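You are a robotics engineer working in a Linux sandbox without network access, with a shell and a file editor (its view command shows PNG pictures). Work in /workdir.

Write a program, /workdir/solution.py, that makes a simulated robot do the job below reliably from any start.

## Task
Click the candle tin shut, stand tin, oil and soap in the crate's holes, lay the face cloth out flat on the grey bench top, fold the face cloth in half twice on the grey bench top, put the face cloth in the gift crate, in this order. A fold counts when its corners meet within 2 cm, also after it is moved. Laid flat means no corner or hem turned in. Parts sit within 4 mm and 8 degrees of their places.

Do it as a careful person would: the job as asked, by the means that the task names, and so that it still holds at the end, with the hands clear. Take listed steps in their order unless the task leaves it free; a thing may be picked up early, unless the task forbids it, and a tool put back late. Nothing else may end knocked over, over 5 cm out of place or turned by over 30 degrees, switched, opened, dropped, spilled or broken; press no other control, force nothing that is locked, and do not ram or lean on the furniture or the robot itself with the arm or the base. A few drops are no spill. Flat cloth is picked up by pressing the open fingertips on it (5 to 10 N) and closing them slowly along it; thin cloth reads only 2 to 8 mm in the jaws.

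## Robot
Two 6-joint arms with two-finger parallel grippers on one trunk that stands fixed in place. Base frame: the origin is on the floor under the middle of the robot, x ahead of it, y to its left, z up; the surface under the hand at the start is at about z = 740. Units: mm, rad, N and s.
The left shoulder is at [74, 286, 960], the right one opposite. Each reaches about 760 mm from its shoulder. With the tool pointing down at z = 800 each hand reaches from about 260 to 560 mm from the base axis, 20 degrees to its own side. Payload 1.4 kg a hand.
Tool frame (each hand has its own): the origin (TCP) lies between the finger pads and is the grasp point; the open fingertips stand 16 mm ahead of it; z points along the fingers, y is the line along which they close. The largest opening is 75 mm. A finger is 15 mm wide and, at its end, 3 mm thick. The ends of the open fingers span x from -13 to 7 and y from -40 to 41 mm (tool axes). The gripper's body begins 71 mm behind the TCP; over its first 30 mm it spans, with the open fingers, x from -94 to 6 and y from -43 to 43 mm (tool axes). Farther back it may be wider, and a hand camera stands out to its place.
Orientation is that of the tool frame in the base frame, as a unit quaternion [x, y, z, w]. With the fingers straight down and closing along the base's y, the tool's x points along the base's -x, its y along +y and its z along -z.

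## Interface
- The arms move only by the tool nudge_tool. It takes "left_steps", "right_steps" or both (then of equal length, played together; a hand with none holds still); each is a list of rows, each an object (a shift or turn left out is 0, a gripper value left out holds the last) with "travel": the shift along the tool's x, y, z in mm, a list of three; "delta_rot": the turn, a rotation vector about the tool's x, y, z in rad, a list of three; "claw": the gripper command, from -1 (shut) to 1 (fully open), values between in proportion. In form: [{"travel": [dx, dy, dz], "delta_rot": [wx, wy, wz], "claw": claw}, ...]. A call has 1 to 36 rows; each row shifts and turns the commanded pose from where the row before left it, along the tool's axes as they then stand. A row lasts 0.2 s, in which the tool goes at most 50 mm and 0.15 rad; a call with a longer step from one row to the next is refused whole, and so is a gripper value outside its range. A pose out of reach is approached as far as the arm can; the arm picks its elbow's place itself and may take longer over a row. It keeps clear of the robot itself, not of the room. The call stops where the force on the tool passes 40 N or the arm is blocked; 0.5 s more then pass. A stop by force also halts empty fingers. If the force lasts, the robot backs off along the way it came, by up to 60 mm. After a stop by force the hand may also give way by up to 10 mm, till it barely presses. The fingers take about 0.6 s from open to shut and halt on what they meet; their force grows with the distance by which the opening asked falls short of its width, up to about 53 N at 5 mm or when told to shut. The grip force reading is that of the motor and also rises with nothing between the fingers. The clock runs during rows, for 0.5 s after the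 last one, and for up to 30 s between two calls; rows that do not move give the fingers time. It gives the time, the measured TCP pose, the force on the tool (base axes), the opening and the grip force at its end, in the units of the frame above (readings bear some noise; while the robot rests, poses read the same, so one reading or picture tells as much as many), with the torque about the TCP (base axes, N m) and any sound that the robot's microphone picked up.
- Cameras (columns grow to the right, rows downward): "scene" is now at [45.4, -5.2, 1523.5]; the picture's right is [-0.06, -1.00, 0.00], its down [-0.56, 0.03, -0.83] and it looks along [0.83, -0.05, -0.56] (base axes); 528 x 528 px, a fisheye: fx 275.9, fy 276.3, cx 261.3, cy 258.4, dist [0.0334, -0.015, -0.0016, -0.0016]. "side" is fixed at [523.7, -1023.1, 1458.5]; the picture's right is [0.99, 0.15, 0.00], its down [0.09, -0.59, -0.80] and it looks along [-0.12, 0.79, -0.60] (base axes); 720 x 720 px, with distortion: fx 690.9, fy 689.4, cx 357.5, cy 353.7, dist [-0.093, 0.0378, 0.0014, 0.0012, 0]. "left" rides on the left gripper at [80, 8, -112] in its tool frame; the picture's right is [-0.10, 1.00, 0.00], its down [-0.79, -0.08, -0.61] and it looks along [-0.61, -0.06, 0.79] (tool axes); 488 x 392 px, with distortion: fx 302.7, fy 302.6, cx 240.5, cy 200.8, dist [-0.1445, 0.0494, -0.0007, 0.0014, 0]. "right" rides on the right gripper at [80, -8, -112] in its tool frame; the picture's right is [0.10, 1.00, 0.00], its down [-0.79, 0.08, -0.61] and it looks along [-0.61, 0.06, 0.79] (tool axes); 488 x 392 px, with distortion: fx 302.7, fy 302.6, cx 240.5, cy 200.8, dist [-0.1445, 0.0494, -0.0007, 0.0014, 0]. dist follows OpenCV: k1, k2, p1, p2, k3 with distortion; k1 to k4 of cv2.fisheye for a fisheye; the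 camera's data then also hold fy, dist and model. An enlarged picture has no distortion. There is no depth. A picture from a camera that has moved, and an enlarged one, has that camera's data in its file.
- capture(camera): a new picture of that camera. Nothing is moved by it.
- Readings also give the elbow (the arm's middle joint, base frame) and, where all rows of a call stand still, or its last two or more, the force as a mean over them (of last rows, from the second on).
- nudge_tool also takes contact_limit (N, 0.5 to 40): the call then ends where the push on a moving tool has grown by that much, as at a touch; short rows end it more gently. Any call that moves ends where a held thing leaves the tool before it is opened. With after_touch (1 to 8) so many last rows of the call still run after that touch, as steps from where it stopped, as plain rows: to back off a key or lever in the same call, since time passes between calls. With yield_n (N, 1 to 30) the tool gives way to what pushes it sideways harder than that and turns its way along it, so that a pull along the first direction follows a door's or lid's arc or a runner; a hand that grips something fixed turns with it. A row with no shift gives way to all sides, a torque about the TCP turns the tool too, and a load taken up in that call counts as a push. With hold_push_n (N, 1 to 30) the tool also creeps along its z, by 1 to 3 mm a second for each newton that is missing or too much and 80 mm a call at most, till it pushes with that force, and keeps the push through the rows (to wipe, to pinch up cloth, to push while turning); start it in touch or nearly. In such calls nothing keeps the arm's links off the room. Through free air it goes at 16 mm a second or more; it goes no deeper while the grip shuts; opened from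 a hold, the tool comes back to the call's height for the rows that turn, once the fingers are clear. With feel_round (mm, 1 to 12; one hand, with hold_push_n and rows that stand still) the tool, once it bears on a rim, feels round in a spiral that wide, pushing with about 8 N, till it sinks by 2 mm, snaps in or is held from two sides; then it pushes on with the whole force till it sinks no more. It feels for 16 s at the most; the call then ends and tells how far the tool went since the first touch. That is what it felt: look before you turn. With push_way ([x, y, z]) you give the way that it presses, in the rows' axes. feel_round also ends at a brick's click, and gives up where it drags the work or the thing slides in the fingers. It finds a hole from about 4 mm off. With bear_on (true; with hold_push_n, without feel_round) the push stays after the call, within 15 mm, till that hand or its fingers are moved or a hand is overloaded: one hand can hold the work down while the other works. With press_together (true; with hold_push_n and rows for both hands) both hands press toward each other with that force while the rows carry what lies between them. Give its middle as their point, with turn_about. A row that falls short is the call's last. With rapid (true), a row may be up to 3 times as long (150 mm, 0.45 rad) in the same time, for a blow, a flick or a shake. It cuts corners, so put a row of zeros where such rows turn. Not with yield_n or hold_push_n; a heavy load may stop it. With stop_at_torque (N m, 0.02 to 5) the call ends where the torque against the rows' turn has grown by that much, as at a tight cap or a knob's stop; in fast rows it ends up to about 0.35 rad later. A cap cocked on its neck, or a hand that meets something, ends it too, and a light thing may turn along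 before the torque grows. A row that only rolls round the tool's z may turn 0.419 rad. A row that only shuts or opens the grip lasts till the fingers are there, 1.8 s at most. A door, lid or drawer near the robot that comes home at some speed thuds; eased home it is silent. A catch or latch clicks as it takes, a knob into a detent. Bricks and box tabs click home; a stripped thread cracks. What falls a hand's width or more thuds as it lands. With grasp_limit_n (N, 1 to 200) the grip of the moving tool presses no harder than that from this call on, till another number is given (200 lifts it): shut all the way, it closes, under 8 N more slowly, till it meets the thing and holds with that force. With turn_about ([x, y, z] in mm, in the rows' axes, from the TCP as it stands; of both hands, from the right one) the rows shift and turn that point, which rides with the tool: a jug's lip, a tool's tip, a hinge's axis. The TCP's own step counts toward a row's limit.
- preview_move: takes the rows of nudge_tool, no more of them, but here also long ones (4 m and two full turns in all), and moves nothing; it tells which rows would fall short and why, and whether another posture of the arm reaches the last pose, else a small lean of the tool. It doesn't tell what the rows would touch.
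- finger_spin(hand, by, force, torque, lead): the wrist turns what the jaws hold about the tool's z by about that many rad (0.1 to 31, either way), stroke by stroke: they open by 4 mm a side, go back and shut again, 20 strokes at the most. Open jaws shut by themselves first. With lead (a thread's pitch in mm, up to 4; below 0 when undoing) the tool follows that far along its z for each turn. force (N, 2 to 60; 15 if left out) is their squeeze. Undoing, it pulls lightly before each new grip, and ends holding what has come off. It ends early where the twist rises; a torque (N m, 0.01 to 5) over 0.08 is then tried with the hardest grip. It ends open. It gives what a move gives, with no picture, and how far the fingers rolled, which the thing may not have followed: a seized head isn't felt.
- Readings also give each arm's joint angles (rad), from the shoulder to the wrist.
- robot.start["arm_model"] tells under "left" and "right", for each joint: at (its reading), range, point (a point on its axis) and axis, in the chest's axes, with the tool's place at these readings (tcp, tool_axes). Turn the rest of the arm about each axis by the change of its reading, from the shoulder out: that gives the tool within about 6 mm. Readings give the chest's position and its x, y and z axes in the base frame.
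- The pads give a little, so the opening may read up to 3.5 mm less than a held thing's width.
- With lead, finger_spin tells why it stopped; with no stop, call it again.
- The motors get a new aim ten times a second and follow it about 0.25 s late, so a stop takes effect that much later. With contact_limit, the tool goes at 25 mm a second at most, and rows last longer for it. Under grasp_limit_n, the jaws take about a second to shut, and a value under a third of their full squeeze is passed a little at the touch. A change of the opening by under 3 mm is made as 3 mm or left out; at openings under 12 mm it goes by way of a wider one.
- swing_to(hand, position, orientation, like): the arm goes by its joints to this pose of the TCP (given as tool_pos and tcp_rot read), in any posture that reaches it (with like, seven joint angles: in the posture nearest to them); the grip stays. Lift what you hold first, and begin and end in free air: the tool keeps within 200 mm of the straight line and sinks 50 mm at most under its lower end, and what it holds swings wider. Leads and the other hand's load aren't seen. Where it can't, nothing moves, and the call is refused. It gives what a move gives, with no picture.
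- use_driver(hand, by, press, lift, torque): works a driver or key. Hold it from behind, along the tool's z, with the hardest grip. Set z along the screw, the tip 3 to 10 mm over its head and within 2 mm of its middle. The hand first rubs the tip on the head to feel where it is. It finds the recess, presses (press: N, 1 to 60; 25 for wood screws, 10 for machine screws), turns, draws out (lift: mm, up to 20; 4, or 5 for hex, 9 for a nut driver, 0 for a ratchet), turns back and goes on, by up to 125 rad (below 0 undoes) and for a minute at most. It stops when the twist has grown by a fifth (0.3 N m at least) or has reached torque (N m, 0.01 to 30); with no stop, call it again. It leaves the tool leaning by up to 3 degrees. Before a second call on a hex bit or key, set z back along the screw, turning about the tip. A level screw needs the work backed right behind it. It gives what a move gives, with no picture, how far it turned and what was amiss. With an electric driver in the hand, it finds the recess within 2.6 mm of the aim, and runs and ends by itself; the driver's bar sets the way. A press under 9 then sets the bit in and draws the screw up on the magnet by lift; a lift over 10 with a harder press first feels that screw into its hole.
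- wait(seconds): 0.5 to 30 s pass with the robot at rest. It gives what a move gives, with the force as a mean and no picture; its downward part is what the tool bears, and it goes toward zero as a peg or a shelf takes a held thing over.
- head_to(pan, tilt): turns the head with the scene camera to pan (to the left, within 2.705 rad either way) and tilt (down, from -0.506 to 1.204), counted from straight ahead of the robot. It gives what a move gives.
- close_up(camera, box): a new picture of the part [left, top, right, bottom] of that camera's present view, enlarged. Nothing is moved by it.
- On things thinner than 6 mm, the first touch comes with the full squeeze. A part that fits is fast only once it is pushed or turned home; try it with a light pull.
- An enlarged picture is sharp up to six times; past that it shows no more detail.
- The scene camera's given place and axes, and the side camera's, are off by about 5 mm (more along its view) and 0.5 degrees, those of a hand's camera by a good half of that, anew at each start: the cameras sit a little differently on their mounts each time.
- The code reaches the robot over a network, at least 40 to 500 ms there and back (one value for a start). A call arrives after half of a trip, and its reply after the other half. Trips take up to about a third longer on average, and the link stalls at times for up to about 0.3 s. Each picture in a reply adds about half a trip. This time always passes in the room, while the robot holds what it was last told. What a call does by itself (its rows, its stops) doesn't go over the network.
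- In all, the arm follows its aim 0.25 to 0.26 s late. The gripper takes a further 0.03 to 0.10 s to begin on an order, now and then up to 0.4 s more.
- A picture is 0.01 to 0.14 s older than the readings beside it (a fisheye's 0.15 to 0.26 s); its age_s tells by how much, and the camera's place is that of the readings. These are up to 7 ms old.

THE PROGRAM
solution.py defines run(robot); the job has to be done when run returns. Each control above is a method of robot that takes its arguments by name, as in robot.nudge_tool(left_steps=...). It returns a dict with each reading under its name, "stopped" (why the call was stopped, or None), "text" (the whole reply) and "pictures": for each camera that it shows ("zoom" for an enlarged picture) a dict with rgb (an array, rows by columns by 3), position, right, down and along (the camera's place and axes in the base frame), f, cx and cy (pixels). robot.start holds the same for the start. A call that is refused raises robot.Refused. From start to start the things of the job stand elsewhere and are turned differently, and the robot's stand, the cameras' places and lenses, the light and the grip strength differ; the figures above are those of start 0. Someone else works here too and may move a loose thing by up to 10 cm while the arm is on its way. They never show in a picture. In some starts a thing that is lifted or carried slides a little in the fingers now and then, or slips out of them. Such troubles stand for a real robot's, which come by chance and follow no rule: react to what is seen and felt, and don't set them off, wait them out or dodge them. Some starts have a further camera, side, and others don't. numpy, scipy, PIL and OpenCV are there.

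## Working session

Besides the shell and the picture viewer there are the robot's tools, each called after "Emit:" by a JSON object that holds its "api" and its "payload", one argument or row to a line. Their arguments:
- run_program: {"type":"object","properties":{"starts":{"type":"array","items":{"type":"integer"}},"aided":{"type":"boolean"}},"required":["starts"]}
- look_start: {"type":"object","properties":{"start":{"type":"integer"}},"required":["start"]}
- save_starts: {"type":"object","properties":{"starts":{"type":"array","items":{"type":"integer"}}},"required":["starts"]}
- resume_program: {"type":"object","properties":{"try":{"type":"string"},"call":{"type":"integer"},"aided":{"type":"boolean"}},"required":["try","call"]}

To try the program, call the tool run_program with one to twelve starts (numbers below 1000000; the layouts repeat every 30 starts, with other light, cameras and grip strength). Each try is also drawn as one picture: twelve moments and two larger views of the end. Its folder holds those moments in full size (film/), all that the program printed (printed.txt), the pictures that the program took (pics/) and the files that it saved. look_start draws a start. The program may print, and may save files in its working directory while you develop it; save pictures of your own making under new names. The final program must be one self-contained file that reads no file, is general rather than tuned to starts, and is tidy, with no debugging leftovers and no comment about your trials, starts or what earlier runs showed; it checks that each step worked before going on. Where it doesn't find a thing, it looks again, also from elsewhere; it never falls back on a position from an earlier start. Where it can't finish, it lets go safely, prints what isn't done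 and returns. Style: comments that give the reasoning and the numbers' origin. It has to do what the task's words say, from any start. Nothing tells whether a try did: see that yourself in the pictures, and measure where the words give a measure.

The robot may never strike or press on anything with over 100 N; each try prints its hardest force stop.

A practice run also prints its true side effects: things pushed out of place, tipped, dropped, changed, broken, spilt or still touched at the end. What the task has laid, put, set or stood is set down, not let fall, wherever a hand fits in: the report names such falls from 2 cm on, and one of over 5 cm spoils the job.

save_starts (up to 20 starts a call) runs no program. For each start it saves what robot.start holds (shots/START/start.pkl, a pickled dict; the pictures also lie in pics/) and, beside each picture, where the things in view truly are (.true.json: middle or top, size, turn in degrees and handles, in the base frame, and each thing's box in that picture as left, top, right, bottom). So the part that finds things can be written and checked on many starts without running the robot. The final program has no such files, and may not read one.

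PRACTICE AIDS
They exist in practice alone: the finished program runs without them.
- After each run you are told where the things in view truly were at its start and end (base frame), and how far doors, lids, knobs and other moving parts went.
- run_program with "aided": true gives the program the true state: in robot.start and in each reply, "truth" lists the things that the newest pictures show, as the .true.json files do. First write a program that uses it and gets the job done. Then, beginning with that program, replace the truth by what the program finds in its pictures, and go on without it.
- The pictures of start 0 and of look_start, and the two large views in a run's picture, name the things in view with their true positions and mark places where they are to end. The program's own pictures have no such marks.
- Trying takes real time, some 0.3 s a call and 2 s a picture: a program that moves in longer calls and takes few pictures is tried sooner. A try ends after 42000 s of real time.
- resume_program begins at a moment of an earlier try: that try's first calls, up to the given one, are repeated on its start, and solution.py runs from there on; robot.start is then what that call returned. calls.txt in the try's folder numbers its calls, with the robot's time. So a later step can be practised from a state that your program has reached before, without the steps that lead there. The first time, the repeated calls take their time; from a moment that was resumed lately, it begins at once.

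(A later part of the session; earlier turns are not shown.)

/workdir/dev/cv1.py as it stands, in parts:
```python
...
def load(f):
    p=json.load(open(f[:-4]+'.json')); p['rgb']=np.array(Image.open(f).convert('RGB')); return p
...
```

```bash
cd /workdir && cat src/55_cloth_sight.py src/60_cloth_moves.py src/65_cloth_work.py
```

```text
# -------------------------------------------------------- seeing the cloth
CLOTH = 296.0                       # the length of its side, measured lying flat
LAYER = 6.0                         # how much each layer adds to a stack's height

# A corner of the outline: its place, the directions of the two edges that leave it (the cloth lies
# anticlockwise of the first), their angle, how much it looks like a real one, and where it is on the rim.
Corner = namedtuple("Corner", "xy first second angle merit index")


def fitted_line(points):
    centre = points.mean(0)
    return centre, np.linalg.svd(points - centre, full_matrices=False)[2][0]


def crossing(a, b):
    return a[0] + a[1] * cross2(b[0] - a[0], b[1]) / (cross2(a[1], b[1]) + 1e-9)


def cloth_mask(view):
    """The cloth's pixels; they end where its colour has fallen to half."""
    pink = view.mask("pink") & view.over_bench(120)
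    found, labels = blobs(cv2.morphologyEx(pink.astype(np.uint8), cv2.MORPH_OPEN, np.ones((3, 3))))
    if not found or found[0][0] < 60:
        raise Trouble("the cloth is not to be seen")
    pink, strength = labels == found[0][2], view.tones[1]
    nearby = cv2.dilate(np.minimum(strength, np.median(strength[pink])) * pink, np.ones((5, 5)))
    found, labels = blobs(pink & (strength > 0.5 * nearby))
    return labels == found[0][2]


class Outline:
    """The cloth in plan. `rim` runs anticlockwise round it, a point every 2 mm."""

    def __init__(self, view, z=TABLE + LAYER / 2):
        self.view, self.mask = view, cloth_mask(view)
        contour = max(cv2.findContours(self.mask.astype(np.uint8), cv2.RETR_EXTERNAL, cv2.CHAIN_APPROX_NONE)[0],
                      key=len)[:, 0]
        self.whole = view.within(contour, 2).all()
        rim = view.on_level(gaussian_filter1d(contour.astype(float), 1, axis=0, mode="wrap"), z)[:, :2]
        twice = cross2(rim, np.roll(rim, -1, 0))
        self.area = abs(twice.sum()) / 2
        self.centre = twice @ (rim + np.roll(rim, -1, 0)) / (3 * twice.sum())
        self.rim = along_loop(rim if twice.sum() > 0 else rim[::-1], 2.0)[0]

    def along(self, first, last):
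        return self.rim[np.arange(first, last + 1) % len(self.rim)]

    @cached_property
    def relief(self):
        """How fast the shade changes within the cloth (a share per mm); zero where it lies flat."""
        scale = self.view.scale(at_height(self.centre, TABLE))
        inner = (depth_in(self.mask) > 3 * scale).astype(np.float32)
        shade = np.log(self.view.tones[2] + 0.05)
        shade = cv2.GaussianBlur(shade * inner, (0, 0), 2 * scale) / (cv2.GaussianBlur(inner, (0, 0), 2 * scale) + 1e-6)
        return np.hypot(*np.gradient(shade)) * scale * (depth_in(self.mask) > 5 * scale)

    def roughness(self, xy, radius):
        around = xy + np.concatenate([ring(r, 0, n=24)[:, :2] for r in np.arange(3, radius, 3)])
        return np.percentile(self.view.sample(self.relief, self.view.pixels(at_height(around, TABLE + LAYER))), 95)

    @cached_property
    def corners(self):
        """A real corner is pointed, has straight edges, and mostly lies flat; a fold's end is round."""
        ahead, behind = np.roll(self.rim, -11, 0) - self.rim, np.roll(self.rim, 11, 0) - self.rim
        bend = wrap(bearing(ahead) - bearing(-behind))
        peaks = (bend > 0.6) & (bend >= np.max([np.roll(bend, k) for k in range(-10, 11)], 0))
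        found = []
        for i in np.nonzero(peaks)[0]:
            sides = [self.along(i + 4, i + 20), self.along(i - 20, i - 4)[::-1]]
            lines = [fitted_line(side) for side in sides]
            first, second = [way * np.sign(way @ (side[-1] - side[0])) for (_, way), side in zip(lines, sides)]
            angle, apex = (bearing(second) - bearing(first)) % (2 * np.pi), crossing(*lines)
            near = self.along(i - 6, i + 6)
            point = near[np.argmin(near @ unit(first + second))]
            blunt = norm(apex - point) * np.sin(angle / 2)
            wavy = max(cross2(side - centre, way).std() for side, (centre, way) in zip(sides, lines))
            rough = self.roughness(point + 30 * unit(first + second), 28)
            merit = norm(point - self.centre) / 60 - blunt / 3 - wavy / 2 - min(rough / 0.03, 1) - 4 * max(angle - 1.7, 0)
            found.append(Corner(point + 1.5 * unit(apex - point), first, second, angle, merit, i))
            DEBUG.setdefault("feat", {})[i] = (blunt, wavy, rough)  #D
        return found

    @cached_property
    def quad(self):
        """Where on the rim its four outermost corners are, anticlockwise."""
        yaw = np.radians(cv2.minAreaRect(self.rim.astype(np.float32))[2])
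        return np.argmax(heading(yaw + np.pi / 4 + np.arange(4) * np.pi / 2) @ self.rim.T, 1)

    def edge(self, first, last):
        """The rim between two of its points."""
        return self.along(first, first + (last - first) % len(self.rim))

    @cached_property
    def edges(self):
        return [self.edge(a, b) for a, b in zip(self.quad, np.roll(self.quad, -1))]

    @cached_property
    def sides(self):
        return np.array([norm(edge[-1] - edge[0]) for edge in self.edges])

    def lies_flat(self):
        """A corner or hem turned in, or a pleat, would shorten a side or cost area."""
        points = self.rim[self.quad]
        square = [any(norm(c.xy - p) < 8 and abs(c.angle - np.pi / 2) < 0.3 for c in self.corners) for p in points]
        return (self.whole and all(square) and self.area > 0.96 * CLOTH ** 2 and self.sides.min() > CLOTH - 13
                and abs(norm(points[0] - points[2]) - norm(points[1] - points[3])) < 28)


def look_at_cloth(rig):
    """The cloth's outline, with both arms out of the way."""
    rig.park()
    rig.note(rig.robot.wait(seconds=0.5))
    rough = Outline(rig.overview())
    low, high = rough.rim.min(0), rough.rim.max(0)
    outline = Outline(rig.close_view(at_height((low + high) / 2, TABLE), norm(rough.rim - (low + high) / 2).max() + 45))
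    (x, y), size, yaw = cv2.minAreaRect(outline.rim.astype(np.float32))
    half = np.array(size) / 2
    rig.cloth = [solid(standing((x, y), np.radians(yaw)), (-half[0], half[0]), (-half[1], half[1]), (0, 45))]
    show_cloth(rig, outline)  #D
    return outline


# ------------------------------------------------------ carrying the cloth
# All work on the cloth is one kind of move: pinch it, lift it, and draw it down onto a site.
# The pinches ride in a frame whose x points from them to the cloth's body.

# Its place in that frame, the lines along which the jaws may close (each with a cost), and the
# opening to begin with: 30 mm gathers only the top layer, 60 mm all of them.
Pinch = namedtuple("Pinch", "at closings opening")
# Where a hand holds, at the start and once the cloth hangs, and its azimuth in the frame.
Hold = namedtuple("Hold", "pinch spread azimuth")
HOVER = 75.0
GRIPPED = 1.2                       # empty jaws read under 1 mm, cloth 2 mm or more


def fingertips(T):
    return T[..., :3, 3] + FINGERTIP * T[..., :3, 2]


def reaching(arm, tips, R, free=1.0, swing=0.0, step=0.04):
    """Poses with the fingertips at `tips`, swung outward from the orientation R as the reach needs
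    (else by `swing`), and their cost, which is infinite out of reach. Unless `free`, the jaws stay level."""
    hinge, jaws = at_height(heading(bearing(tips - arm_base(arm.side)) - np.pi / 2), 0), R[..., 1]
    level = jaws * (jaws * hinge).sum(-1, keepdims=True)
    swings = np.arange(-0.32, 1.3, step)
    R = rotmat(unit(level + np.asarray(free)[..., None] * (hinge - level))[..., None, :] * swings[:, None]) @ R[..., None, :, :]
    T = pose(tips[..., None, :] - FINGERTIP * R[..., 2] + 6 * abs(R[..., 2:, 0]) * UP, R)      # the tip is 12 mm wide
    lowest = apply(T, [(100, 0, -105), (-94, 45, -56), (-94, -45, -56)])[..., 2].min(-1)     # camera and body
    cost = np.where((arm.slack(T) > 0.1) & (lowest > TABLE + 18), abs(swings - np.asarray(swing)[..., None]), np.inf)
    return np.take_along_axis(T, cost.argmin(-1)[..., None, None, None], -3)[..., 0, :, :], cost.min(-1)


def stations(frame, rows):
    """Poses from rows of x, height, yaw and the angle by which the fingers point towards +x."""
    x, height, yaw, over = np.array([tuple(row) + (0, 0)[:4 - len(row)] for row in rows], float).T
    return frame[..., None, :, :] @ pose(np.c_[x, 0 * x, height], turn(2, yaw) @ turn(1, -over))


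def holding(arm, frames, at, azimuth, free=1.0, swing=0.0, step=0.04):
    """The poses and costs of a hand that rides in the frames."""
    tips = (frames @ np.concatenate([at_height(at, 0), np.ones(np.shape(at)[:-1] + (1,))], -1)[..., None])[..., :3, 0]
    swing = swing * np.minimum((tips[..., 2] - TABLE) / 250, 1)
    return reaching(arm, tips, frames[..., :3, :3] @ tool(azimuth), free, swing, step)


def free_sites(rig, footprint, run, count=900):
    """Frames on the bench in which the points of `footprint` lie on it, clear of its edges, of
    the things and of the robot's shoulder plate, which would hide them. `run` are points that the
    hanging cloth passes."""
    rng, n = np.random.default_rng(2), 40000
    sites = rig.bench @ pose(at_height(rng.uniform(-BENCH, BENCH, (n, 2)), 0), turn(2, rng.uniform(-np.pi, np.pi, n)))
    for points, edge, plate in ((footprint, 14, 45), (run, -25, 25)):
        outline = at_height(along_loop(np.array(points, float), 30)[0], 10)
        spots = apply(sites, np.vstack([at_height(points, 10), outline]))
        inside = BENCH - abs(apply(inv(rig.bench), spots)[..., :2])
        sites = sites[((inside.min(-1) > edge) & (distance(spots + 120 * UP, OWN_BODY) > plate)
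                       & (distance(spots, rig.things() + [rig.wall()]) > 22)).all(-1)]
    near = np.min([norm(sites[:, :2, 3] - arm_base(side)[:2]) for side in (1, -1)], 0) < 720
    return sites[near][:count]


class Carry:
    """A planned move of the cloth: which hand holds where, and the poses that it goes through."""

    def __init__(self, rig, holds, start, lift, site, lay, swing):
        keys = np.concatenate([stations(start, [(0, 8)] + lift), stations(site, lay)])
        pieces = [between(A, B, int(rows_needed(A, B, 22)) + 1) for A, B in zip(keys, keys[1:])]
        self.frames, self.top = np.concatenate(pieces), sum(map(len, pieces[:len(lift) + 1]))
        self.rig, self.holds, self.start, self.site = rig, holds, start, site
        progress = np.clip(np.arange(len(self.frames)) / self.top, 0, 1)[:, None]
        free = np.maximum.accumulate(np.clip((self.frames[:, 2, 3] - TABLE - 15) / 60, 0, 1))
        self.tracks, self.down, self.feasible = {}, {}, True
        for arm, hold in holds.items():
            at = hold.pinch.at + progress ** 3 * np.subtract(hold.spread, hold.pinch.at)
            self.tracks[arm], cost = holding(arm, self.frames, at, hold.azimuth, free, swing)
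            self.down[arm], reach = holding(arm, stations(start, [(0, HOVER), (0, 35), (0, 0)]), hold.pinch.at,
                                            hold.azimuth, np.array([1, 0.3, 0]))
            self.feasible &= np.isfinite(cost.sum() + reach.sum())

    def clear(self):
        """Whether the arms keep clear of everything but the bench, and the hanging cloth of the things."""
        rig = self.rig
        ways = {arm: np.concatenate([self.down[arm], self.tracks[arm][::2], self.tracks[arm][-1:]]) for arm in self.holds}
        for arm, way in ways.items():
            other, opening = rig.other(arm), self.holds[arm].pinch.opening
            solids = rig.things() + [rig.wall()]
            if rig.room(arm, way, opening, ways.get(other, other.rest), solids).min() < 7:
                return False
        return True

    def pinch(self, arm):
        """Presses the open fingertips on the cloth and closes them along it, as the task says.
        A miss is tried again, a little wider and firmer."""
        rig, spot, first = self.rig, self.down[arm][-1], self.holds[arm].pinch.opening
        for attempt in range(4):
            opening = min(first + 3 * attempt, WIDE_OPEN)
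            push = dict(hold_push_n=(7 if first < 50 else 9) + attempt)
            rig.move({arm: shifted(spot, UP * 25)}, 15, opening)
            rig.move({arm: shifted(spot, UP * 8)}, 8, contact_limit=4)
            rig.still([arm], [None] * 5, push_way=(-arm.T[2, :3]).tolist(), **push)
            for _ in range(4):      # cloth that slips under a fingertip may end the call early
                claws = [claw_for(w) for w in np.arange(arm.opening - 4, 7, -4)] + [-1, None]
                if not rig.still([arm], claws, push_way=(-arm.T[2, :3]).tolist(), **push)["stopped"]:
                    break
            log("pinch", arm.name, fmt(arm.T), "off", fingertips(arm.T) - fingertips(spot), "w", arm.opening, arm.force)  #D
            rig.move({arm: shifted(arm.T, UP * 10)}, 10)
            if arm.opening > GRIPPED:
                return
            rig.still([arm], [claw_for(opening), None])
        raise Trouble("the cloth could not be pinched")

    def follow(self, first, last):
        """Goes along a part of the tracks; after a stop, on from the nearest pose."""
        for _ in range(4):
            if not self.rig.move({arm: track[first:last] for arm, track in self.tracks.items()}, 30):
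                return
            if all(arm.opening < GRIPPED for arm in self.holds):
                raise Trouble("the cloth slipped out")
            first += np.argmin(sum(norm(track[first:last, :3, 3] - arm.T[:3, 3]) for arm, track in self.tracks.items()))
        raise Trouble("the cloth could not be carried on")

    def let_go(self, drift=0.0, opening=36.0):
        """Opens the fingers while they drift apart, which draws out what the pinches had gathered."""
        rig, arms = self.rig, list(self.holds)
        outward = {arm: self.site[:3, 1] * np.sign(hold.spread[1]) * drift for arm, hold in self.holds.items()}
        rig.play({arm: between(arm.T, shifted(arm.T, outward[arm] + UP * abs(arm.T[2, 1]) * opening / 2), 5) for arm in arms},
                 [claw_for(w) for w in np.linspace(max(arm.opening for arm in arms) + 5, opening, 5)])
        rig.move({arm: [shifted(arm.T, UP * 15), reaching(arm, fingertips(arm.T) + UP * HOVER, arm.T[:3, :3])[0]]
                  for arm in arms}, 15)

    def run(self, drift=0.0):
        rig = self.rig
        try:
            rig.travel({arm: down[0] for arm, down in self.down.items()}, max(h.pinch.opening for h in self.holds.values()))
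            rig.move({arm: down[1] for arm, down in self.down.items()}, 20)
            for arm in self.holds:
                self.pinch(arm)
            trace(rig, "pinched")  #D
            self.follow(0, self.top)
            trace(rig, "lifted")  #D
            self.follow(self.top, len(self.frames))
            trace(rig, "laid")  #D
        finally:
            self.let_go(drift)


def plan_carry(rig, start, pinches, spreads, lift, sites, costs, lay, swing=0.0):
    """The cheapest clear Carry, or None. `lift` is its way up from the frame `start`, `lay` its way
    down onto one of the sites, each of which has a cost of its own."""
    near, far = stations(start, [(0, 0), lift[-1]]), stations(sites, [lay[0], lay[-1]])
    plans = []
    for arms in permutations(rig.arms, len(pinches)):
        choices = []
        for arm, pinch, spread in zip(arms, pinches, spreads):
            options = []
            for closing, penalty in pinch.closings:
                for azimuth in (closing + np.pi / 2, closing - np.pi / 2):
                    first = holding(arm, near, pinch.at, azimuth, np.array([0, 1]), swing)[1]
                    if np.isfinite(first.sum()):
                        last = holding(arm, far, spread, azimuth, 1.0, swing, 0.16)[1]
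                        options.append((Hold(pinch, spread, azimuth), penalty + first[0] + last @ (0.3, 1)))
            choices.append(options)
        for chosen in product(*choices):
            total = costs + sum(cost for _, cost in chosen)
            best = np.argsort(total)[:np.isfinite(total).sum()]
            plans += [(total[i], dict(zip(arms, [hold for hold, _ in chosen])), sites[i])
                      for i in best[[k * k for k in range(10) if k * k < len(best)]]]
    for total, holds, site in sorted(plans, key=lambda plan: plan[0])[:80]:
        carry = Carry(rig, holds, start, lift, site, lay, swing)
        if carry.feasible and carry.clear():
            carry.cost = total
            return carry


# ---------------------------------------------------- laying the cloth flat
QUARTER = np.pi / 2
SQUARE = [(-15, -150), (285, -150), (285, 150), (-15, 150)]        # the flat cloth, from its held hem


def fold_costs(rig, sites):
    """What it costs both hands to pinch the middles of two opposite hems of a cloth laid on each site."""
    costs = []
    for yaw in (0, QUARTER, np.pi, -QUARTER):
        frames = sites @ pose([135, 0, 0], turn(2, yaw))
        costs.append(sum(np.min([holding(arm, frames, (0, 132 * arm.side), azimuth, 0.0, 0.0, 0.16)[1]
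                                 for azimuth in (QUARTER, -QUARTER)], 0) for arm in rig.arms)
                     + np.where(frames[:, 0, 0] > 0.5, 1 - frames[:, 0, 0], np.inf))
    return np.min(costs, 0)


def flat_sites(rig):
    sites = free_sites(rig, SQUARE, [(350, -150), (350, 150)], 6000)
    costs = fold_costs(rig, sites) + norm(apply(sites, [(135, 0, 0)])[:, 0, :2] - (430, 0)) / 400
    best = np.argsort(costs)[:min(np.isfinite(costs).sum(), 700)]
    if not len(best):
        raise Trouble("there is no room on the bench for the cloth within both hands' reach")
    return sites[best], costs[best]


def corner_spot(corner, hem, closing, opening):
    """Where to pinch so that both fingertips stand on a corner, next to its edge `hem`."""
    other = corner.second if hem is corner.first else corner.first
    if corner.angle < 1.1:          # a narrow tip is simply taken between the fingers
        return corner.xy + 26 * unit(hem + other)
    from_hem, from_other = (9 + opening / 2 * abs(cross2(edge, heading(closing))) for edge in (hem, other))
    return corner.xy + (other * from_hem + hem * from_other) / np.sin(corner.angle)


def hem_pairs(outline):
    """Pairs of corners with what may be a whole hem between them, each with its merit."""
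    pairs = []
    for a, b in permutations(outline.corners, 2):
        length, edge = norm(b.xy - a.xy), outline.edge(a.index, b.index)
        bow = abs(cross2(edge - a.xy, unit(b.xy - a.xy))).max()
        if CLOTH - 65 < length < CLOTH + 15 and bow < 38 and max(a.angle, b.angle) < 2.0:
            pairs.append((min(a.merit, b.merit) - bow / 25 - max(CLOTH - 15 - length, 0) / 40, a, b))
    return pairs


def plan_hem_lay(rig, outline, a, b, sites, costs):
    """Both hands take a hem by its corners, let the cloth hang and draw it out over the bench."""
    along = unit(b.xy - a.xy)
    opening = 36.0 if outline.area > 0.8 * CLOTH ** 2 else 30.0
    spots = [corner_spot(a, a.first, bearing(along) + np.pi / 4, opening + 6),
             corner_spot(b, b.second, bearing(along) - np.pi / 4, opening + 6)]
    start = standing(np.mean(spots, 0), bearing(spots[1] - spots[0]) + QUARTER)
    half = norm(spots[1] - spots[0]) / 2
    # The ridge that a pinch raises takes some cloth; wrinkles in the hem give some back.
    wide = half - 8 + min((CLOTH - norm(b.xy - a.xy)) / 2, 15)
    pinches = [Pinch((0, side * half), [(QUARTER, 0.2), (side * np.pi / 4, 0.1), (-side * np.pi / 4, 0.1), (0, 0)], opening)
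               for side in (1, -1)]
    # The hands travel farther than they sink, so that the cloth is drawn taut behind them.
    lay = [(320, 330), (320, 280), (285, 215), (220, 150), (150, 90), (80, 40), (30, 14), (0, 6)]
    return plan_carry(rig, start, pinches, [(0, wide), (0, -wide)], [(5, 40), (60, 180), (90, 320)],
                      sites, costs + 0.5 * (sites[:, 0, 0] > 0), lay, 0.6)


def plan_corner_lay(rig, corner, home):
    """One hand lets the cloth hang from a corner. Drawn out sideways from there it lies doubled
    along its diagonal, as a triangle with two hems free."""
    inward = unit(corner.first + corner.second)
    start = standing(corner.xy + 27 * inward, bearing(inward))
    plans = []
    for side in (1, -1):        # the side of the track on which the triangle's apex comes to lie
        sites = free_sites(rig, [(-20, 0), (255, 125 * side), (385, -135 * side)], [(440, -70), (440, 70)], 3000)
        costs = norm(apply(sites, [(200, 0, 0)])[:, 0, :2] - home) / 100 + 1 - side * sites[:, :2, 1] @ unit(home)
        best, yaw = np.argsort(costs)[:300], -side * QUARTER
        lay = [(420, 410, yaw), (420, 350, yaw), (330, 220, yaw), (220, 110, 0.9 * yaw), (100, 35, 0.7 * yaw), (0, 8, 0.5 * yaw)]
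        plans.append(plan_carry(rig, start, [Pinch((0, 0), [(QUARTER, 0)], 34.0)], [(0, 0)],
                                [(5, 40), (60, 200), (100, 400)], sites[best], costs[best], lay))
    return min(filter(None, plans), key=lambda carry: carry.cost, default=None)


def lay_flat(rig, rng):
    """Lays the cloth out again and again until it is seen to lie flat: by a hem if one shows, else
    by a corner. A little chance in the choice keeps it from repeating a move that leads nowhere."""
    sites, costs = flat_sites(rig)
    home, last, stuck, area = apply(sites[0], (135, 0, 0))[:2], np.zeros(2), 0, 0.0
    for _ in range(16):
        outline = look_at_cloth(rig)
        if outline.lies_flat():
            return outline
        stuck = stuck + 1 if abs(outline.area - area) < 0.08 * CLOTH ** 2 else 0
        area, carry = outline.area, None
        pairs = [(merit + rng.normal(0, 0.2 + 0.4 * stuck), a, b) for merit, a, b in hem_pairs(outline)]
        for merit, a, b in sorted(pairs, key=lambda pair: -pair[0]):
            if carry is None and merit > -1 and (stuck < 2 or area > 0.8 * CLOTH ** 2):
                carry = plan_hem_lay(rig, outline, a, b, sites, costs)
                log("hem", a.xy, b.xy, merit, bool(carry))  #D
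        # Hung from any point, the cloth's lowest point is a real corner: so the far end comes next.
        for corner in sorted(outline.corners, key=lambda c: rng.normal(0, 0.2) - c.merit + 2 * (norm(c.xy - last) < 60))[:5]:
            if carry is None:
                carry, stuck = plan_corner_lay(rig, corner, home), 0
                log("corner", corner.xy, corner.merit, bool(carry))  #D
        if carry is None:
            raise Trouble("no corner of the cloth is within reach")
        log("carry", [(arm.name, round(np.degrees(h.azimuth))) for arm, h in carry.holds.items()], fmt(carry.site), carry.cost)  #D
        last = carry.site[:2, 3]
        try:
            carry.run(14.0)
        except Trouble as trouble:
            log("trouble", trouble)  #D
            pass
    raise Trouble("the cloth would not lie flat")
```

```bash
cd /workdir && cat dev/c6.py dev/debug.py dev/build.py dev/mock.py; cat dev/c0.py
```

```text
def place_items(rig):
    G=gauge(rig)
    for n,th in (('candle tin',OPEN_TIN),('bottle',OIL),('cube',SOAP),('lid',LID)):
        t=true_thing(rig.start['truth'],n)
        if t: rig.places[th]=G@standing(t['centre'],np.radians(t['yaw']))
def cp(rig,tag): rig.park(); rig.note(rig.robot.wait(seconds=.5)); gauge(rig); checkpoint(rig,tag,tc=DEBUG['tc'])
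def arc_mid(e): return e[len(e)//2]
def fold_mid(rig,o,over,off=0):
    sites=free_sites(rig,[(-20,-150),(150,-150),(150,150),(-20,150)],[(200,-150),(200,150)],3000)
    costs=norm(apply(sites,[(70,0,0)])[:,0,:2]-o.centre)/200+1-abs(sites[:,0,0]); b=np.argsort(costs)[:300]; plans=[]
    for k in (0,1):
        P,Q=arc_mid(o.edges[k]),arc_mid(o.edges[k+2]); half=norm(P-Q)/2-16
        for s in (1,-1):
            start=standing((P+Q)/2,bearing(s*(P-Q))+QUARTER)@pose([off,0,0])
            lay=[(190,175),(185,145),(150,105,0,.3*over),(100,62,0,.7*over),(50,34,0,over),(0,18,0,over)]
            plans.append(plan_carry(rig,start,[Pinch((0,y*half),[(0,0)],36.) for y in (1,-1)],[(0,half),(0,-half)],[(0,60),(0,175)],sites[b],costs[b]+(sites[b,0,0]<0),lay))
    return min(filter(None,plans),key=lambda c:c.cost,default=None)
def fold_flip(rig,o,over,short):
    plans=[]; C=o.rim[o.quad]
    for k in range(4):
        a,b,c,d=np.roll(C,-k,0); inset=24; half=norm(b-a)/2-15
        start=standing((a+b)/2,bearing(b-a)+QUARTER)@pose([inset,0,0]); site=standing((c+d)/2,bearing(c-d)+QUARTER)@pose([-inset-short,0,0])
        w=norm(c-d)/2-15
        plans.append(plan_carry(rig,start,[Pinch((0,y*half),[(0,0)],34.) for y in (1,-1)],[(0,w),(0,-w)],[(15,40),(60,80),(125,100)],site[None],np.zeros(1),[(-60,80,0,-.5*over),(-20,45,0,-over),(0,18,0,-over)]))
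    return min(filter(None,plans),key=lambda c:c.cost,default=None)
def strip(o,open_way):
    """corners: open side a0,a1 and nose side n0,n1"""
    k=np.argmax([(arc_mid(e)-o.centre)@open_way for e in o.edges]); C=np.roll(o.rim[o.quad],-k,0); return C[0],C[1],C[3],C[2]
def fold2_flip(rig,o,open_way,f,over,short,opening=54.):
    a0,a1,n0,n1=strip(o,open_way); plans=[]
    for (p,q),(r,s) in (((a0,n0),(a1,n1)),((a1,n1),(a0,n0))):
        way=bearing(r+s-p-q); inset=opening/2+7
        yaw=lambda u:way+wrap(bearing(u)+QUARTER-way,np.pi)
        start=standing(p+f*(q-p),yaw(q-p))@pose([inset,0,0]); site=standing(r+f*norm(q-p)*unit(s-r),yaw(s-r))@pose([-inset-short,0,0])
        plans.append(plan_carry(rig,start,[Pinch((0,0),[(0,0)],opening)],[(0,0)],[(15,45),(55,85),(110,105)],site[None],np.zeros(1),[(-55,85,0,-.5*over),(-20,55,0,-over),(0,32,0,-over)]))
    return min(filter(None,plans),key=lambda c:c.cost,default=None)
def fold2_mid(rig,o,open_way,f,over):
    a0,a1,n0,n1=strip(o,open_way); plans=[]
    sites=free_sites(rig,[(-20,-90),(160,-90),(160,90),(-20,90)],[(200,-90),(200,90)],3000); costs=norm(apply(sites,[(70,0,0)])[:,0,:2]-o.centre)/200; b=np.argsort(costs)[:300]
    for s in (1,-1):
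        start=standing(((1-f)*(a0+a1)+f*(n0+n1))/2,bearing(s*(a1+n1-a0-n0)))
        lay=[(190,175),(185,145),(150,105,0,.3*over),(100,65,0,.7*over),(50,38,0,over),(0,24,0,over)]
        plans.append(plan_carry(rig,start,[Pinch((0,0),[(0,0)],60.)],[(0,0)],[(0,60),(0,175)],sites[b],costs[b],lay))
    return min(filter(None,plans),key=lambda c:c.cost,default=None)
def miss1(rig,site,way):
    C=apply(inv(standing(site[:2,3],bearing(way))),true_corners(rig)); C=C[np.argsort(C[:,1])]; out=[]
    for P in (C[:2],C[2:]): out.append((P[np.argmax(P[:,2])]-P[np.argmin(P[:,2])]).round().astype(int).tolist())
    return out
def miss2(rig,site):
    C=apply(inv(site),true_corners(rig)); C=C[np.argsort(C[:,2])]; C[:,:2]-=C[:,:2].mean(0)
    return C.round().astype(int).tolist(),'SPREAD %.0f'%norm(C[:,None,:2]-C[:,:2]).max()
def run(robot):
    if STATE: rig=restore(robot); rig.note(robot.wait(seconds=.5))
    else: rig=Rig(robot); survey(rig); place_items(rig); cp(rig,'cal')
    v=int(DEBUG['tc']['centre'][0]+DEBUG['tc']['centre'][1]) if 'tc' in DEBUG else 0; rng=np.random.default_rng(1)
    for n in range(1):
        o=lay_flat(rig,rng); cp(rig,'flat%d'%n)
        if (v+n)%2: c=fold_mid(rig,o,.8); tag='mid'
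        else: c=fold_flip(rig,o,0,0); tag='flip'
        c.run(); way=c.site[:2,0]; o=look_at_cloth(rig); log('RES1',tag,fmt(c.site),miss1(rig,c.site,way)); cp(rig,'half%d'%n)
        k=(v//2+n)%3; c=fold2_mid(rig,o,way,.5,.8) if k==2 else fold2_flip(rig,o,way,(.5,.3)[k],.6,0)
        c.run(opening=54) if 0 else c.run(); o=look_at_cloth(rig); log('RES2',k,fmt(c.site),*miss2(rig,c.site)); cp(rig,'quarter%d'%n)

# ---- development only
import os, pickle, time, traceback
np.set_printoptions(precision=1, suppress=True, linewidth=190)
DEBUG = {'n': 0, 'rig': None, 'show': True, 'dir': '.', 'ims': None}
def now():
    return DEBUG['rig'].time if DEBUG['rig'] is not None else 0.0
def log(*a):
    line = '%6.1f ' % now() + ' '.join('%.2f' % x if isinstance(x, (float, np.floating)) else str(x) for x in a)
    if DEBUG['rig'] is None: print(line)
    else: open('log.txt', 'a').write(line + '\n')
def save_image(im, name):
    DEBUG['n'] += 1
    if DEBUG['ims'] is not None: DEBUG['ims'].append(im); return
    os.makedirs(DEBUG['dir'] + '/dbg', exist_ok=True)
    cv2.imwrite('%s/dbg/%03d_%s.jpg' % (DEBUG['dir'], DEBUG['n'], name.replace(' ', '_')), im[..., ::-1], [cv2.IMWRITE_JPEG_QUALITY, 90])
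def show(view, points, name, note=''):
    if not DEBUG['show']: return
    im = view.rgb.astype(np.uint8).copy()
    for p in np.clip(view.pixels(points), -1e4, 1e4).reshape(-1, 2): cv2.circle(im, (int(p[0] * 8), int(p[1] * 8)), 5, (0, 255, 255), -1, cv2.LINE_AA, 3)
    cv2.putText(im, '%s %s t=%.0f' % (name, '%.2f' % note if isinstance(note, (float, np.floating)) else note, now()), (4, 14), 0, 0.45, (255, 255, 0), 1, cv2.LINE_AA)
    save_image(im, name)
def fmt(T):
    return '%s %s' % (T[:3, 3], np.degrees(tool_angles(T[:3, :3])) if T[2, 2] < 0.2 else np.degrees([yaw_of(T), lean_of(T)]))
def true_thing(T, name):
    for t in T or []:
        if t['name'].endswith(name) and 'centre' in t: return t
STATE = None
class Counted:
    def __init__(s, r): s._r = r; s.start = r.start; s.Refused = r.Refused; s.n = STATE['n'] if STATE else 0
    def __getattr__(s, k):
        f = getattr(s._r, k)
        def g(**kw):
            s.n += 1; return f(**kw)
        return g
def all_things(): return {t.name: t for t in (CRATE, LID, OPEN_TIN, TIN, OIL, SOAP)}
def checkpoint(rig, tag, **extra):
    """Call right after a call that gives readings."""
    if not hasattr(rig.robot, 'n'): return
    hp = dict(rig.head_picture); hp['rgb'] = np.zeros((1, 1, 3), np.uint8)
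    S = dict(n=rig.robot.n, arms=[dict(a.__dict__, held=a.held.name if a.held else None) for a in rig.arms], head_error=rig.head_error, bench=rig.bench,
             places={k.name: v for k, v in rig.places.items()}, cloth=rig.cloth, head_picture=hp, extra=extra, time=rig.time,
             more={k: v for k, v in rig.__dict__.items() if k in ('crate_home',)})
    pickle.dump(S, open('state_%s.pkl' % tag, 'wb')); log('CHECKPOINT', tag, 'call', rig.robot.n)
def restore(robot):
    rig = Rig.__new__(Rig); S = STATE; rig.robot = robot; rig.arms = []
    for d in S['arms']:
        a = Arm.__new__(Arm); a.__dict__.update(d); a.held = all_things().get(d['held']); rig.arms.append(a)
    rig.head_error, rig.bench, rig.cloth, rig.head_picture, rig.time = S['head_error'], S['bench'], S['cloth'], S['head_picture'], S['time']
    rig.head_picture['rgb'] = np.zeros((528, 528, 3), np.uint8); rig.__dict__.update(S.get('more', {}))
    rig.places = {all_things()[k]: v for k, v in S['places'].items()}; rig.truth = None; rig.start = robot.start; DEBUG['rig'] = rig
    rig.__dict__.update(S['extra'].get('attrs', {}))
    return rig
SIDE_CAM = {}
def side_shot(rig, point, half, name='side'):
    if 'pic' not in SIDE_CAM: SIDE_CAM['pic'] = rig.picture('side')
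    v = View(SIDE_CAM['pic'], camera_pose(SIDE_CAM['pic']))
    pic = rig.picture('side', v.box(np.asarray(point, float), half)); show(View(pic, camera_pose(pic)), np.zeros((0, 3)), 's_' + name)
def gauge(rig):
    if 'tc' not in DEBUG: DEBUG['tc'] = STATE['extra'].get('tc') if STATE else true_thing(rig.start.get('truth'), 'crate')
    tc = true_thing(rig.truth, 'crate') or DEBUG['tc']
    return rig.places[CRATE] @ inv(standing(tc['centre'], np.radians(tc['yaw']))) if tc else np.eye(4)
def true_corners(rig):
    t = true_thing(rig.truth, 'cloth')
    return apply(gauge(rig), t['own_corners']) if t else np.zeros((0, 3))
def trace(rig, tag):
    log(tag, [a.opening for a in rig.arms], np.round(true_corners(rig) - [0, 0, 740]).astype(int).tolist())
def draw_outline(o, size=390, C=(), note=''):
    half = max(norm(o.rim - o.centre).max() + 15, 130); cell = 2 * half / size
    im, grid = plan_view(o.view, o.view.rgb, o.centre, half, cell, TABLE + 3); im = np.ascontiguousarray(im[::-1, ::-1]).astype(np.uint8)
    P = lambda p: tuple(int(v) for v in (o.centre + half - np.asarray(p)[:2])[::-1] / cell)
    for p in o.rim[::2]: cv2.circle(im, P(p), 0, (0, 255, 255))
    for c in o.corners:
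        if c.merit < -1.5: continue
        cv2.line(im, P(c.xy), P(c.xy + 20 * c.first), (0, 255, 0)); cv2.line(im, P(c.xy), P(c.xy + 20 * c.second), (0, 255, 0))
        q = np.clip(P(c.xy - 6 * (c.first + c.second)), (0, 10), size - 30); cv2.putText(im, '%.1f' % c.merit, tuple(map(int, q)), 0, .5, (255, 255, 255), 1, cv2.LINE_AA)
    for p in C: cv2.circle(im, P(p), 3, (0, 0, 255), -1)
    cv2.putText(im, note, (4, size - 6), 0, .55, (255, 255, 0), 1, cv2.LINE_AA)
    return im
def show_cloth(rig, o):
    C = true_corners(rig); t = true_thing(rig.truth, 'cloth') or {}
    log('CLOTH area %.2f' % (o.area / CLOTH ** 2), 'sides', o.sides.round(), 'true', t.get('lies_open'), norm(C - np.roll(C, -1, 0))[:4].round(), t.get('top_z'))
    save_image(draw_outline(o, 390, C, 't=%.0f a=%.2f' % (now(), o.area / CLOTH ** 2)), 'cloth')
    v = o.view; pickle.dump(dict(rgb=v.rgb.astype(np.uint8), f=v.focal[0], cx=v.centre[0] + .5, cy=v.centre[1] + .5, T=v.T, bench=rig.bench, crate=rig.places[CRATE], C=C, truth=t), open('dbg/%03d_cloth.pkl' % DEBUG['n'], 'wb'))
import sys,glob,re
final='--final' in sys.argv
src=''.join(open(f).read() for f in sorted(glob.glob('/workdir/src/*.py')))
if final:
    src=''.join(l for l in src.splitlines(True) if not l.rstrip().endswith('#D'))
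else:
    src+='\n'+open('/workdir/dev/debug.py').read()
    for f in sys.argv[1:]:
        if f.endswith('.pkl'): src+='\nSTATE=pickle.loads(%r)\n'%open(f,'rb').read()
        elif not f.startswith('--'): src+='\n'+open(f).read()
if not final and '\ndef run(' in src:
    src+='''
_run = run
def run(robot):
    try: _run(Counted(robot))
    except Exception:
        log(traceback.format_exc()); print('CRASH', ' | '.join(l.strip() for l in traceback.format_exc().splitlines()[-7:] if '~~' not in l and '^^' not in l))
'''
out='/workdir/dev/sol.py' if '--lib' in sys.argv else '/workdir/solution.py'
open(out,'w').write(src.rstrip()+'\n'); compile(src,out,'exec'); print(out,len(src.splitlines()),'lines')
__name__='x'
exec(open('/workdir/dev/layouts.py').read())
def mock_rig(s,items=False):
    S=pickle.load(open(f'/workdir/shots/{s}/start.pkl','rb'))
    class R: start=S
    rig=Rig(R); DEBUG['rig']=None; l=layout(s); rig.bench=l['bench']
    rig.places={k:v for k,v in l.items() if isinstance(k,Thing) and (items or k is CRATE)}
    if not items:
        for th in (TIN,OIL,SOAP): rig.places[th]=l[CRATE]@pose([*HOLES[th.name],5])
    for a in rig.arms: a.read=a.rest
    return rig,l
# cloth experiment helpers
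def gauge(rig):
    tc=true_thing(rig.start['truth'],'crate') if STATE is None else STATE['extra']['tc']
    DEBUG['tc']=tc
    return rig.places[CRATE]@inv(standing(tc['centre'],np.radians(tc['yaw'])))
def cp(rig,tag): gauge(rig); checkpoint(rig,tag,tc=DEBUG['tc'])
def corners(rig):
    t=true_thing(rig.truth,'cloth'); return apply(gauge(rig),t['own_corners'])
def ci(rig): return np.round(corners(rig)-[0,0,740]).astype(int).tolist()
NO=np.zeros((0,3))
def see(rig,tag,at=(450,0),half=330,park=True):
    if park: rig.park()
    cp(rig,tag)
    v=rig.close_view(at_height(at,TABLE),half); t=true_thing(rig.truth,'cloth'); C=corners(rig)
    show(v,C,'c_'+tag); log(tag,ci(rig),t['lies_open'],t['top_z'],'sides',norm(C-np.roll(C,-1,0)).round()); return C,v
def ready(arm,xy,h,az,sw=0.):
    T,c=reaching(arm,np.asarray(xy,float),h,az,sw)
    if np.max(c)>9: raise Trouble('unreachable %s %s %s %s'%(arm.name,xy,h,az))
    return T
def facing(arm,xy,close):
    b=bearing(np.asarray(xy)[:2]-arm_base(arm.side)[:2]); return b+wrap(close+np.pi/2-b,np.pi)
tip=fingertips
def az_of(a): return tool_angles(a.T[:3,:3])[0]
def closing(opening,step=4.):
    return [claw_for(w) for w in np.arange(opening-step,7,-step)]+[-1]
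def pinch(rig,spots,opening=30,push=7,h=10,up=70,step=4.):
    rig.travel({a:ready(a,g,up,az) for a,(g,az) in spots.items()},opening)
    rig.move({a:[ready(a,g,35,az),ready(a,g,h+6,az)] for a,(g,az) in spots.items()},step=15)
    for a,(g,az) in spots.items():
        for k in range(4):
            rig.move({a:ready(a,g,h,az)},step=15,opening=opening+3*k)
            r=rig.still([a],[None]*5+closing(opening+3*k,step)+[None],hold_push_n=push+k,push_way=(-a.T[2,:3]).tolist())
            for _ in range(4):
                if r['stopped']:
                    log('again',a.opening,r['stopped'][:60]); r=rig.still([a],closing(a.opening,step)+[None],hold_push_n=push+k,push_way=(-a.T[2,:3]).tolist())
            log('pinch',a.name,fmt(a.T),'off',tip(a)-at_height(g,TABLE),'w',a.opening,a.force,r['stopped'],[k for k in r if 'reach' in k])
            rig.move({a:shifted(a.T,UP*12)},step=15)
            if a.opening>1.2: break
            rig.still([a],[claw_for(opening+3*k+3)])
def widths(rig,tag=''): log(tag,[(a.opening,a.force) for a in rig.arms],ci(rig))
def let_go(rig,arms,opening=37,up=70):
    rig.still(arms,list(np.linspace(-1,claw_for(opening),5)[1:])+[None]*2); log('opened',ci(rig))
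    rig.move({a:[shifted(a.T,UP*15),ready(a,tip(a),up,az_of(a))] for a in arms},step=15)
def carry(rig,holds,pts,step=25,sw=0.,**kw):
    """holds: arm -> (local xy, local azimuth); pts: (frame, height)"""
    return rig.move({a:[ready(a,apply(F,[g[0],g[1],0]),h,yaw_of(F)+az,sw*min(h/250,1)) for F,h in pts] for a,(g,az) in holds.items()},step=step,**kw)
def ahead(F,x,y=0): return F@pose([x,y,0])
def take(rig,PL,PR,inward,close,inset=(10,25),**kw):
    """pinch the hem PL-PR; close: angle of closing line to the hem (mirror symmetric)"""
    L,R=rig.arms; u=unit((PL-PR)[:2]); n=np.array([u[1],-u[0]]); s=np.sign(n@inward[:2]); F=standing((PL+PR)/2,bearing(s*n)); w=norm((PL-PR)[:2])/2
    holds={}; spots={}
    for a,y in ((L,s),(R,-s)):
        g=np.array([inset[0],y*(w-inset[1]),0]); G=apply(F,g); az=facing(a,G,yaw_of(F)+np.pi/2+y*close+1e-3*a.side)
        if abs(close)>1.5: az=bearing(u)+(np.pi if a is L else 0)
        holds[a]=(g,az-yaw_of(F)); spots[a]=(G,az)
    pinch(rig,spots,**kw); return F,holds
def widen(holds,w): return {a:((g[0],np.sign(g[1])*w),az) for a,(g,az) in holds.items()}
def lay(rig,F,holds,site,w,tag,probe=False):
    H=ahead(site,300); carry(rig,holds,[(F,30),(F,120)],step=20)
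    holds=widen(holds,w-12); carry(rig,holds,[(H,230),(H,320)],rest=3); widths(rig,'hang')
    if probe:
        for k in range(-9,16,3):
            carry(rig,widen(holds,w+k),[(H,320)],step=5,rest=2); widths(rig,'w %d'%(w+k))
            if abs(rig.arms[1].force[1]-rig.arms[0].force[1])>10: break
    holds=widen(holds,w); carry(rig,holds,[(H,320)],step=5,rest=1); widths(rig,'taut'); show(rig.close_view(H[:3,3]+UP*170,230),NO,'c_hang')
    carry(rig,holds,[(ahead(site,x),h) for x,h in ((300,290),(250,250),(170,170),(100,100),(50,45),(20,18),(0,8))]); widths(rig,'laid')
    let_go(rig,rig.arms,30); return see(rig,tag,apply(site,[150,0,0]),220)

def fold1(rig,C,i,j,k,l,close,inset,tag,opening=36,short=0,end_h=12):
    """i,j: corners held by L,R; they go to k,l"""
    L,R=rig.arms; F,holds=take(rig,C[i],C[j],C[k]-C[i],close,inset,opening=opening)
    u=unit((C[k]-C[l])[:2]); n=np.array([u[1],-u[0]]); n*=np.sign(n@F[:2,0]); G=standing((C[k]+C[l])/2,bearing(n))
    W=norm((C[k]-C[l])[:2])/2-inset[1]-opening/4*abs(np.cos(close))
    goal=widen({a:((-g[0]-short,g[1]),az) for a,(g,az) in holds.items()},W); way={}
    for a in (L,R):
        p0,p1=tip(a)[:2],apply(G,[*goal[a][0],0])[:2]
        way[a]=[ready(a,p0+s*(p1-p0),h,yaw_of(F)+holds[a][1]+s*wrap(yaw_of(G)-yaw_of(F))) for s,h in ((.08,40),(.25,80),(.5,105),(.75,80),(.92,40),(1,end_h))]
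    rig.move(way,step=18,rest=1); widths(rig,'folded'); show(rig.hand_view(L),NO,'c_hand')
    let_go(rig,rig.arms,opening); C,v=see(rig,tag,C.mean(0),200)
    log('MISS',((C[i]-C[k])@G[:3,:3]).round(),((C[j]-C[l])@G[:3,:3]).round()); return C

def release(rig,outs,opening=36,up=70):
    """open while drifting by outs[arm]"""
    n=5; rig.play({a:between(a.T,shifted(a.T,o),n) for a,o in outs.items()},[claw_for(w) for w in np.linspace(8,opening,n)])
    rig.move({a:[shifted(a.T,UP*15),ready(a,tip(a),up,az_of(a))] for a in outs},step=15)
def lay2(rig,F,holds,site,w,tag,sw=0.6):
    H=ahead(site,320); carry(rig,holds,[(F,40),(F,120)],step=20)
    holds=widen(holds,w-10); carry(rig,holds,[(H,230),(H,330)],rest=2,sw=sw); widths(rig,'hang')
    holds=widen(holds,w)
    carry(rig,holds,[(ahead(site,x),h) for x,h in ((320,280),(285,215),(220,150),(150,90),(80,40),(30,14),(0,8))],sw=sw); widths(rig,'laid')
    release(rig,{a:site[:3,1]*np.sign(g[1])*10 for a,(g,az) in holds.items()}); return see(rig,tag,apply(site,[150,0,0]),220)
def midfold(rig,C,i,j,k,l,site,tag,off=0,opening=36,inset=16):
    """L pinches between i and k, R between j and l; site: final crest, x -> body"""
    L,R=rig.arms; PL,PR=(C[i]+C[k])/2,(C[j]+C[l])/2; u=unit((PL-PR)[:2]); n=np.array([u[1],-u[0]]); s=np.sign(n@site[:2,0]); F=standing((PL+PR)/2,bearing(s*n)); w=norm((PL-PR)[:2])/2-inset
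    holds={a:((0,y*w),bearing(u)+(np.pi if a is L else 0)-yaw_of(F)) for a,y in ((L,s),(R,-s))}; F=ahead(F,off)
    pinch(rig,{a:(apply(F,[*g,0]),az+yaw_of(F)) for a,(g,az) in holds.items()},opening=opening); widths(rig,'pinched')
    H=ahead(site,190); carry(rig,holds,[(F,60),(F,175),(H,175)],step=20,rest=2); widths(rig,'hang'); side_shot(rig,H[:3,3]+UP*90,200,'hang')
    carry(rig,holds,[(ahead(site,x),h) for x,h in ((185,145),(150,105),(100,60),(50,28),(20,16),(0,12))],step=18); widths(rig,'laid')
    release(rig,{a:site[:3,0]*0 for a in holds},opening); C,v=see(rig,tag,apply(site,[75,0,0]),200)
    log('MISS',((C[i]-C[k])@site[:3,:3]).round(),((C[j]-C[l])@site[:3,:3]).round()); return C
def midfold2(rig,a,g,d,site,tag,opening=66,push=10):
    """one hand at g, closing along d"""
    az=facing(a,g,d); F=standing(g,yaw_of(site)+wrap(d-yaw_of(site),np.pi)); holds={a:((0,0),az-yaw_of(F))}
    pinch(rig,{a:(g,az)},opening=opening,push=push,h=16); widths(rig,'pinched')
    H=ahead(site,190); carry(rig,holds,[(F,60),(F,175),(H,175)],step=20,rest=2); widths(rig,'hang'); side_shot(rig,H[:3,3]+UP*90,150,'hang'); show(rig.hand_view(a),NO,'c_hand')
    carry(rig,holds,[(ahead(site,x),h) for x,h in ((185,145),(150,105),(100,60),(50,30),(20,20),(0,16))],step=18); widths(rig,'laid')
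    release(rig,{a:0*UP},50); C,v=see(rig,tag,apply(site,[75,0,0]),140)
    log('MISS',((C-C.mean(0))@site[:3,:3]).round().tolist()); return C

def stow(rig,a,g,d,opening=60,push=9):
    """g: pinch point at the spine, d: direction to the body"""
    K=rig.places[CRATE]; az=facing(a,g,d); F=standing(g,d); holds={a:((0,0),az-d)}
    best=min([(sum(reaching(a,apply(S,[x,0,0]),h,yaw_of(S)+az-d)[1] for x,h in ((0,20),(150,170))),i,S) for i,S in enumerate(K@pose([BAY[0],0,0],turn(2,k*np.pi/2))@pose([-62,0,0]) for k in range(4))]); site=best[2]; log('site',best[:2],fmt(site))
    pinch(rig,{a:(g,az)},opening=opening,push=push,h=30); widths(rig,'pinched'); show(rig.hand_view(a),NO,'c_hand')
    H=ahead(site,125); carry(rig,holds,[(F,60),(ahead(F,60),150),(ahead(F,60),215)],step=20,rest=2); widths(rig,'hang'); side_shot(rig,F[:3,3]+UP*130,150,'hang')
    carry(rig,holds,[(ahead(F,60),250),(H,250),(H,170)],step=25,rest=2); side_shot(rig,H[:3,3]+UP*100,150,'hang')
    carry(rig,holds,[(ahead(site,x),h) for x,h in ((122,145),(95,110),(60,70),(25,40),(0,24))],step=15); widths(rig,'laid')
    release(rig,{a:site[:3,0]*8},36,100); C,v=see(rig,'stowed',apply(site,[75,0,0]),140)
    log('MISS',((C-C.mean(0))@site[:3,:3]).round().tolist()); return C
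```

```bash
cd /workdir && for s in 3 4 6 7; do echo == $s; grep -E "RES|CHECKPOINT" runs/018_start$s/log.txt | cut -c1-200; ls runs/018_start$s/dbg/*cloth.pkl | tail -3; done; python3 - <<'E'
import pickle,glob,cv2,numpy as np
rows=[]
for k in (-2,-1):
    ims=[]
    for s in (3,4,6):
        f=sorted(glob.glob(f'runs/018_start{s}/dbg/*cloth.pkl'))[k]; d=pickle.load(open(f,'rb')); ims.append(d['rgb'][...,::-1])
    rows.append(np.hstack(ims))
cv2.imwrite('dev/m1.png',np.vstack(rows)); print(d['truth'])
E
```

```text
== 3
  56.5 CHECKPOINT cal call 41
 433.0 CHECKPOINT flat0 call 175
 477.9 RES1 mid [349.3  51.7 740. ] [-8.3  0. ] [[-13, -14, 8], [6, -11, 7]]
 480.1 CHECKPOINT half0 call 196
 517.0 RES2 2 [341.5  31.7 740. ] [6.6 0. ] [[29, 16, 3], [-25, -12, 3], [-12, -6, 10], [8, 2, 13]] SPREAD 60
 519.2 CHECKPOINT quarter0 call 213
runs/018_start3/dbg/022_cloth.pkl
runs/018_start3/dbg/023_cloth.pkl
runs/018_start3/dbg/024_cloth.pkl
== 4
  60.9 CHECKPOINT cal call 41
 832.5 CHECKPOINT flat0 call 313
 881.3 RES1 mid [399.4  32.4 740. ] [-11.   0.] [[-7, -1, 9], [-15, -1, 4]]
 883.8 CHECKPOINT half0 call 334
 919.5 RES2 2 [407.3 -16.6 740. ] [31.  0.] [[3, -3, 3], [-20, -9, 3], [15, 2, 11], [2, 9, 18]] SPREAD 37
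 922.0 CHECKPOINT quarter0 call 350
runs/018_start4/dbg/025_cloth.pkl
runs/018_start4/dbg/026_cloth.pkl
runs/018_start4/dbg/027_cloth.pkl
== 6
  51.6 CHECKPOINT cal call 41
 348.9 CHECKPOINT flat0 call 142
 396.9 RES1 mid [367.2  -0.6 740. ] [-8.8  0. ] [[-13, 5, 4], [-7, 4, 11]]
 398.7 CHECKPOINT half0 call 163
 429.3 RES2 1 [484.9 104.8 740. ] [84.4  0. ] [[24, 8, 3], [-18, -5, 4], [7, -4, 8], [-13, 0, 9]] SPREAD 44
 431.1 CHECKPOINT quarter0 call 179
runs/018_start6/dbg/021_cloth.pkl
runs/018_start6/dbg/022_cloth.pkl
runs/018_start6/dbg/023_cloth.pkl
== 7
  63.0 CHECKPOINT cal call 41
 184.9 CHECKPOINT flat0 call 86
 231.5 RES1 mid [392.9  79.9 740. ] [5.3 0. ] [[-7, -6, 5], [-10, -6, 7]]
 234.2 CHECKPOINT half0 call 107
 269.7 RES2 1 [473.1 199.8 740. ] [97.9  0. ] [[-5, -6, 3], [22, 7, 3], [-11, 3, 8], [-5, -4, 22]] SPREAD 33
 272.5 CHECKPOINT quarter0 call 123
runs/018_start7/dbg/017_cloth.pkl
runs/018_start7/dbg/018_cloth.pkl
runs/018_start7/dbg/019_cloth.pkl
{'name': 'face cloth', 'centre': [450.0, 75.0, 752.0], 'corners': [[511.0, -10.0, 757.0], [520.0, 158.0, 743.0], [392.0, 164.0, 759.0], [368.0, 12.0, 748.0]], 'top_z': 779.0, 'own_corners': [[530.0, 140.0, 748.0], [520.0, 158.0, 743.0], [524.0, 120.0, 749.0], [529.0, 115.0, 744.0]], 'lies_open': 0.29}
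```

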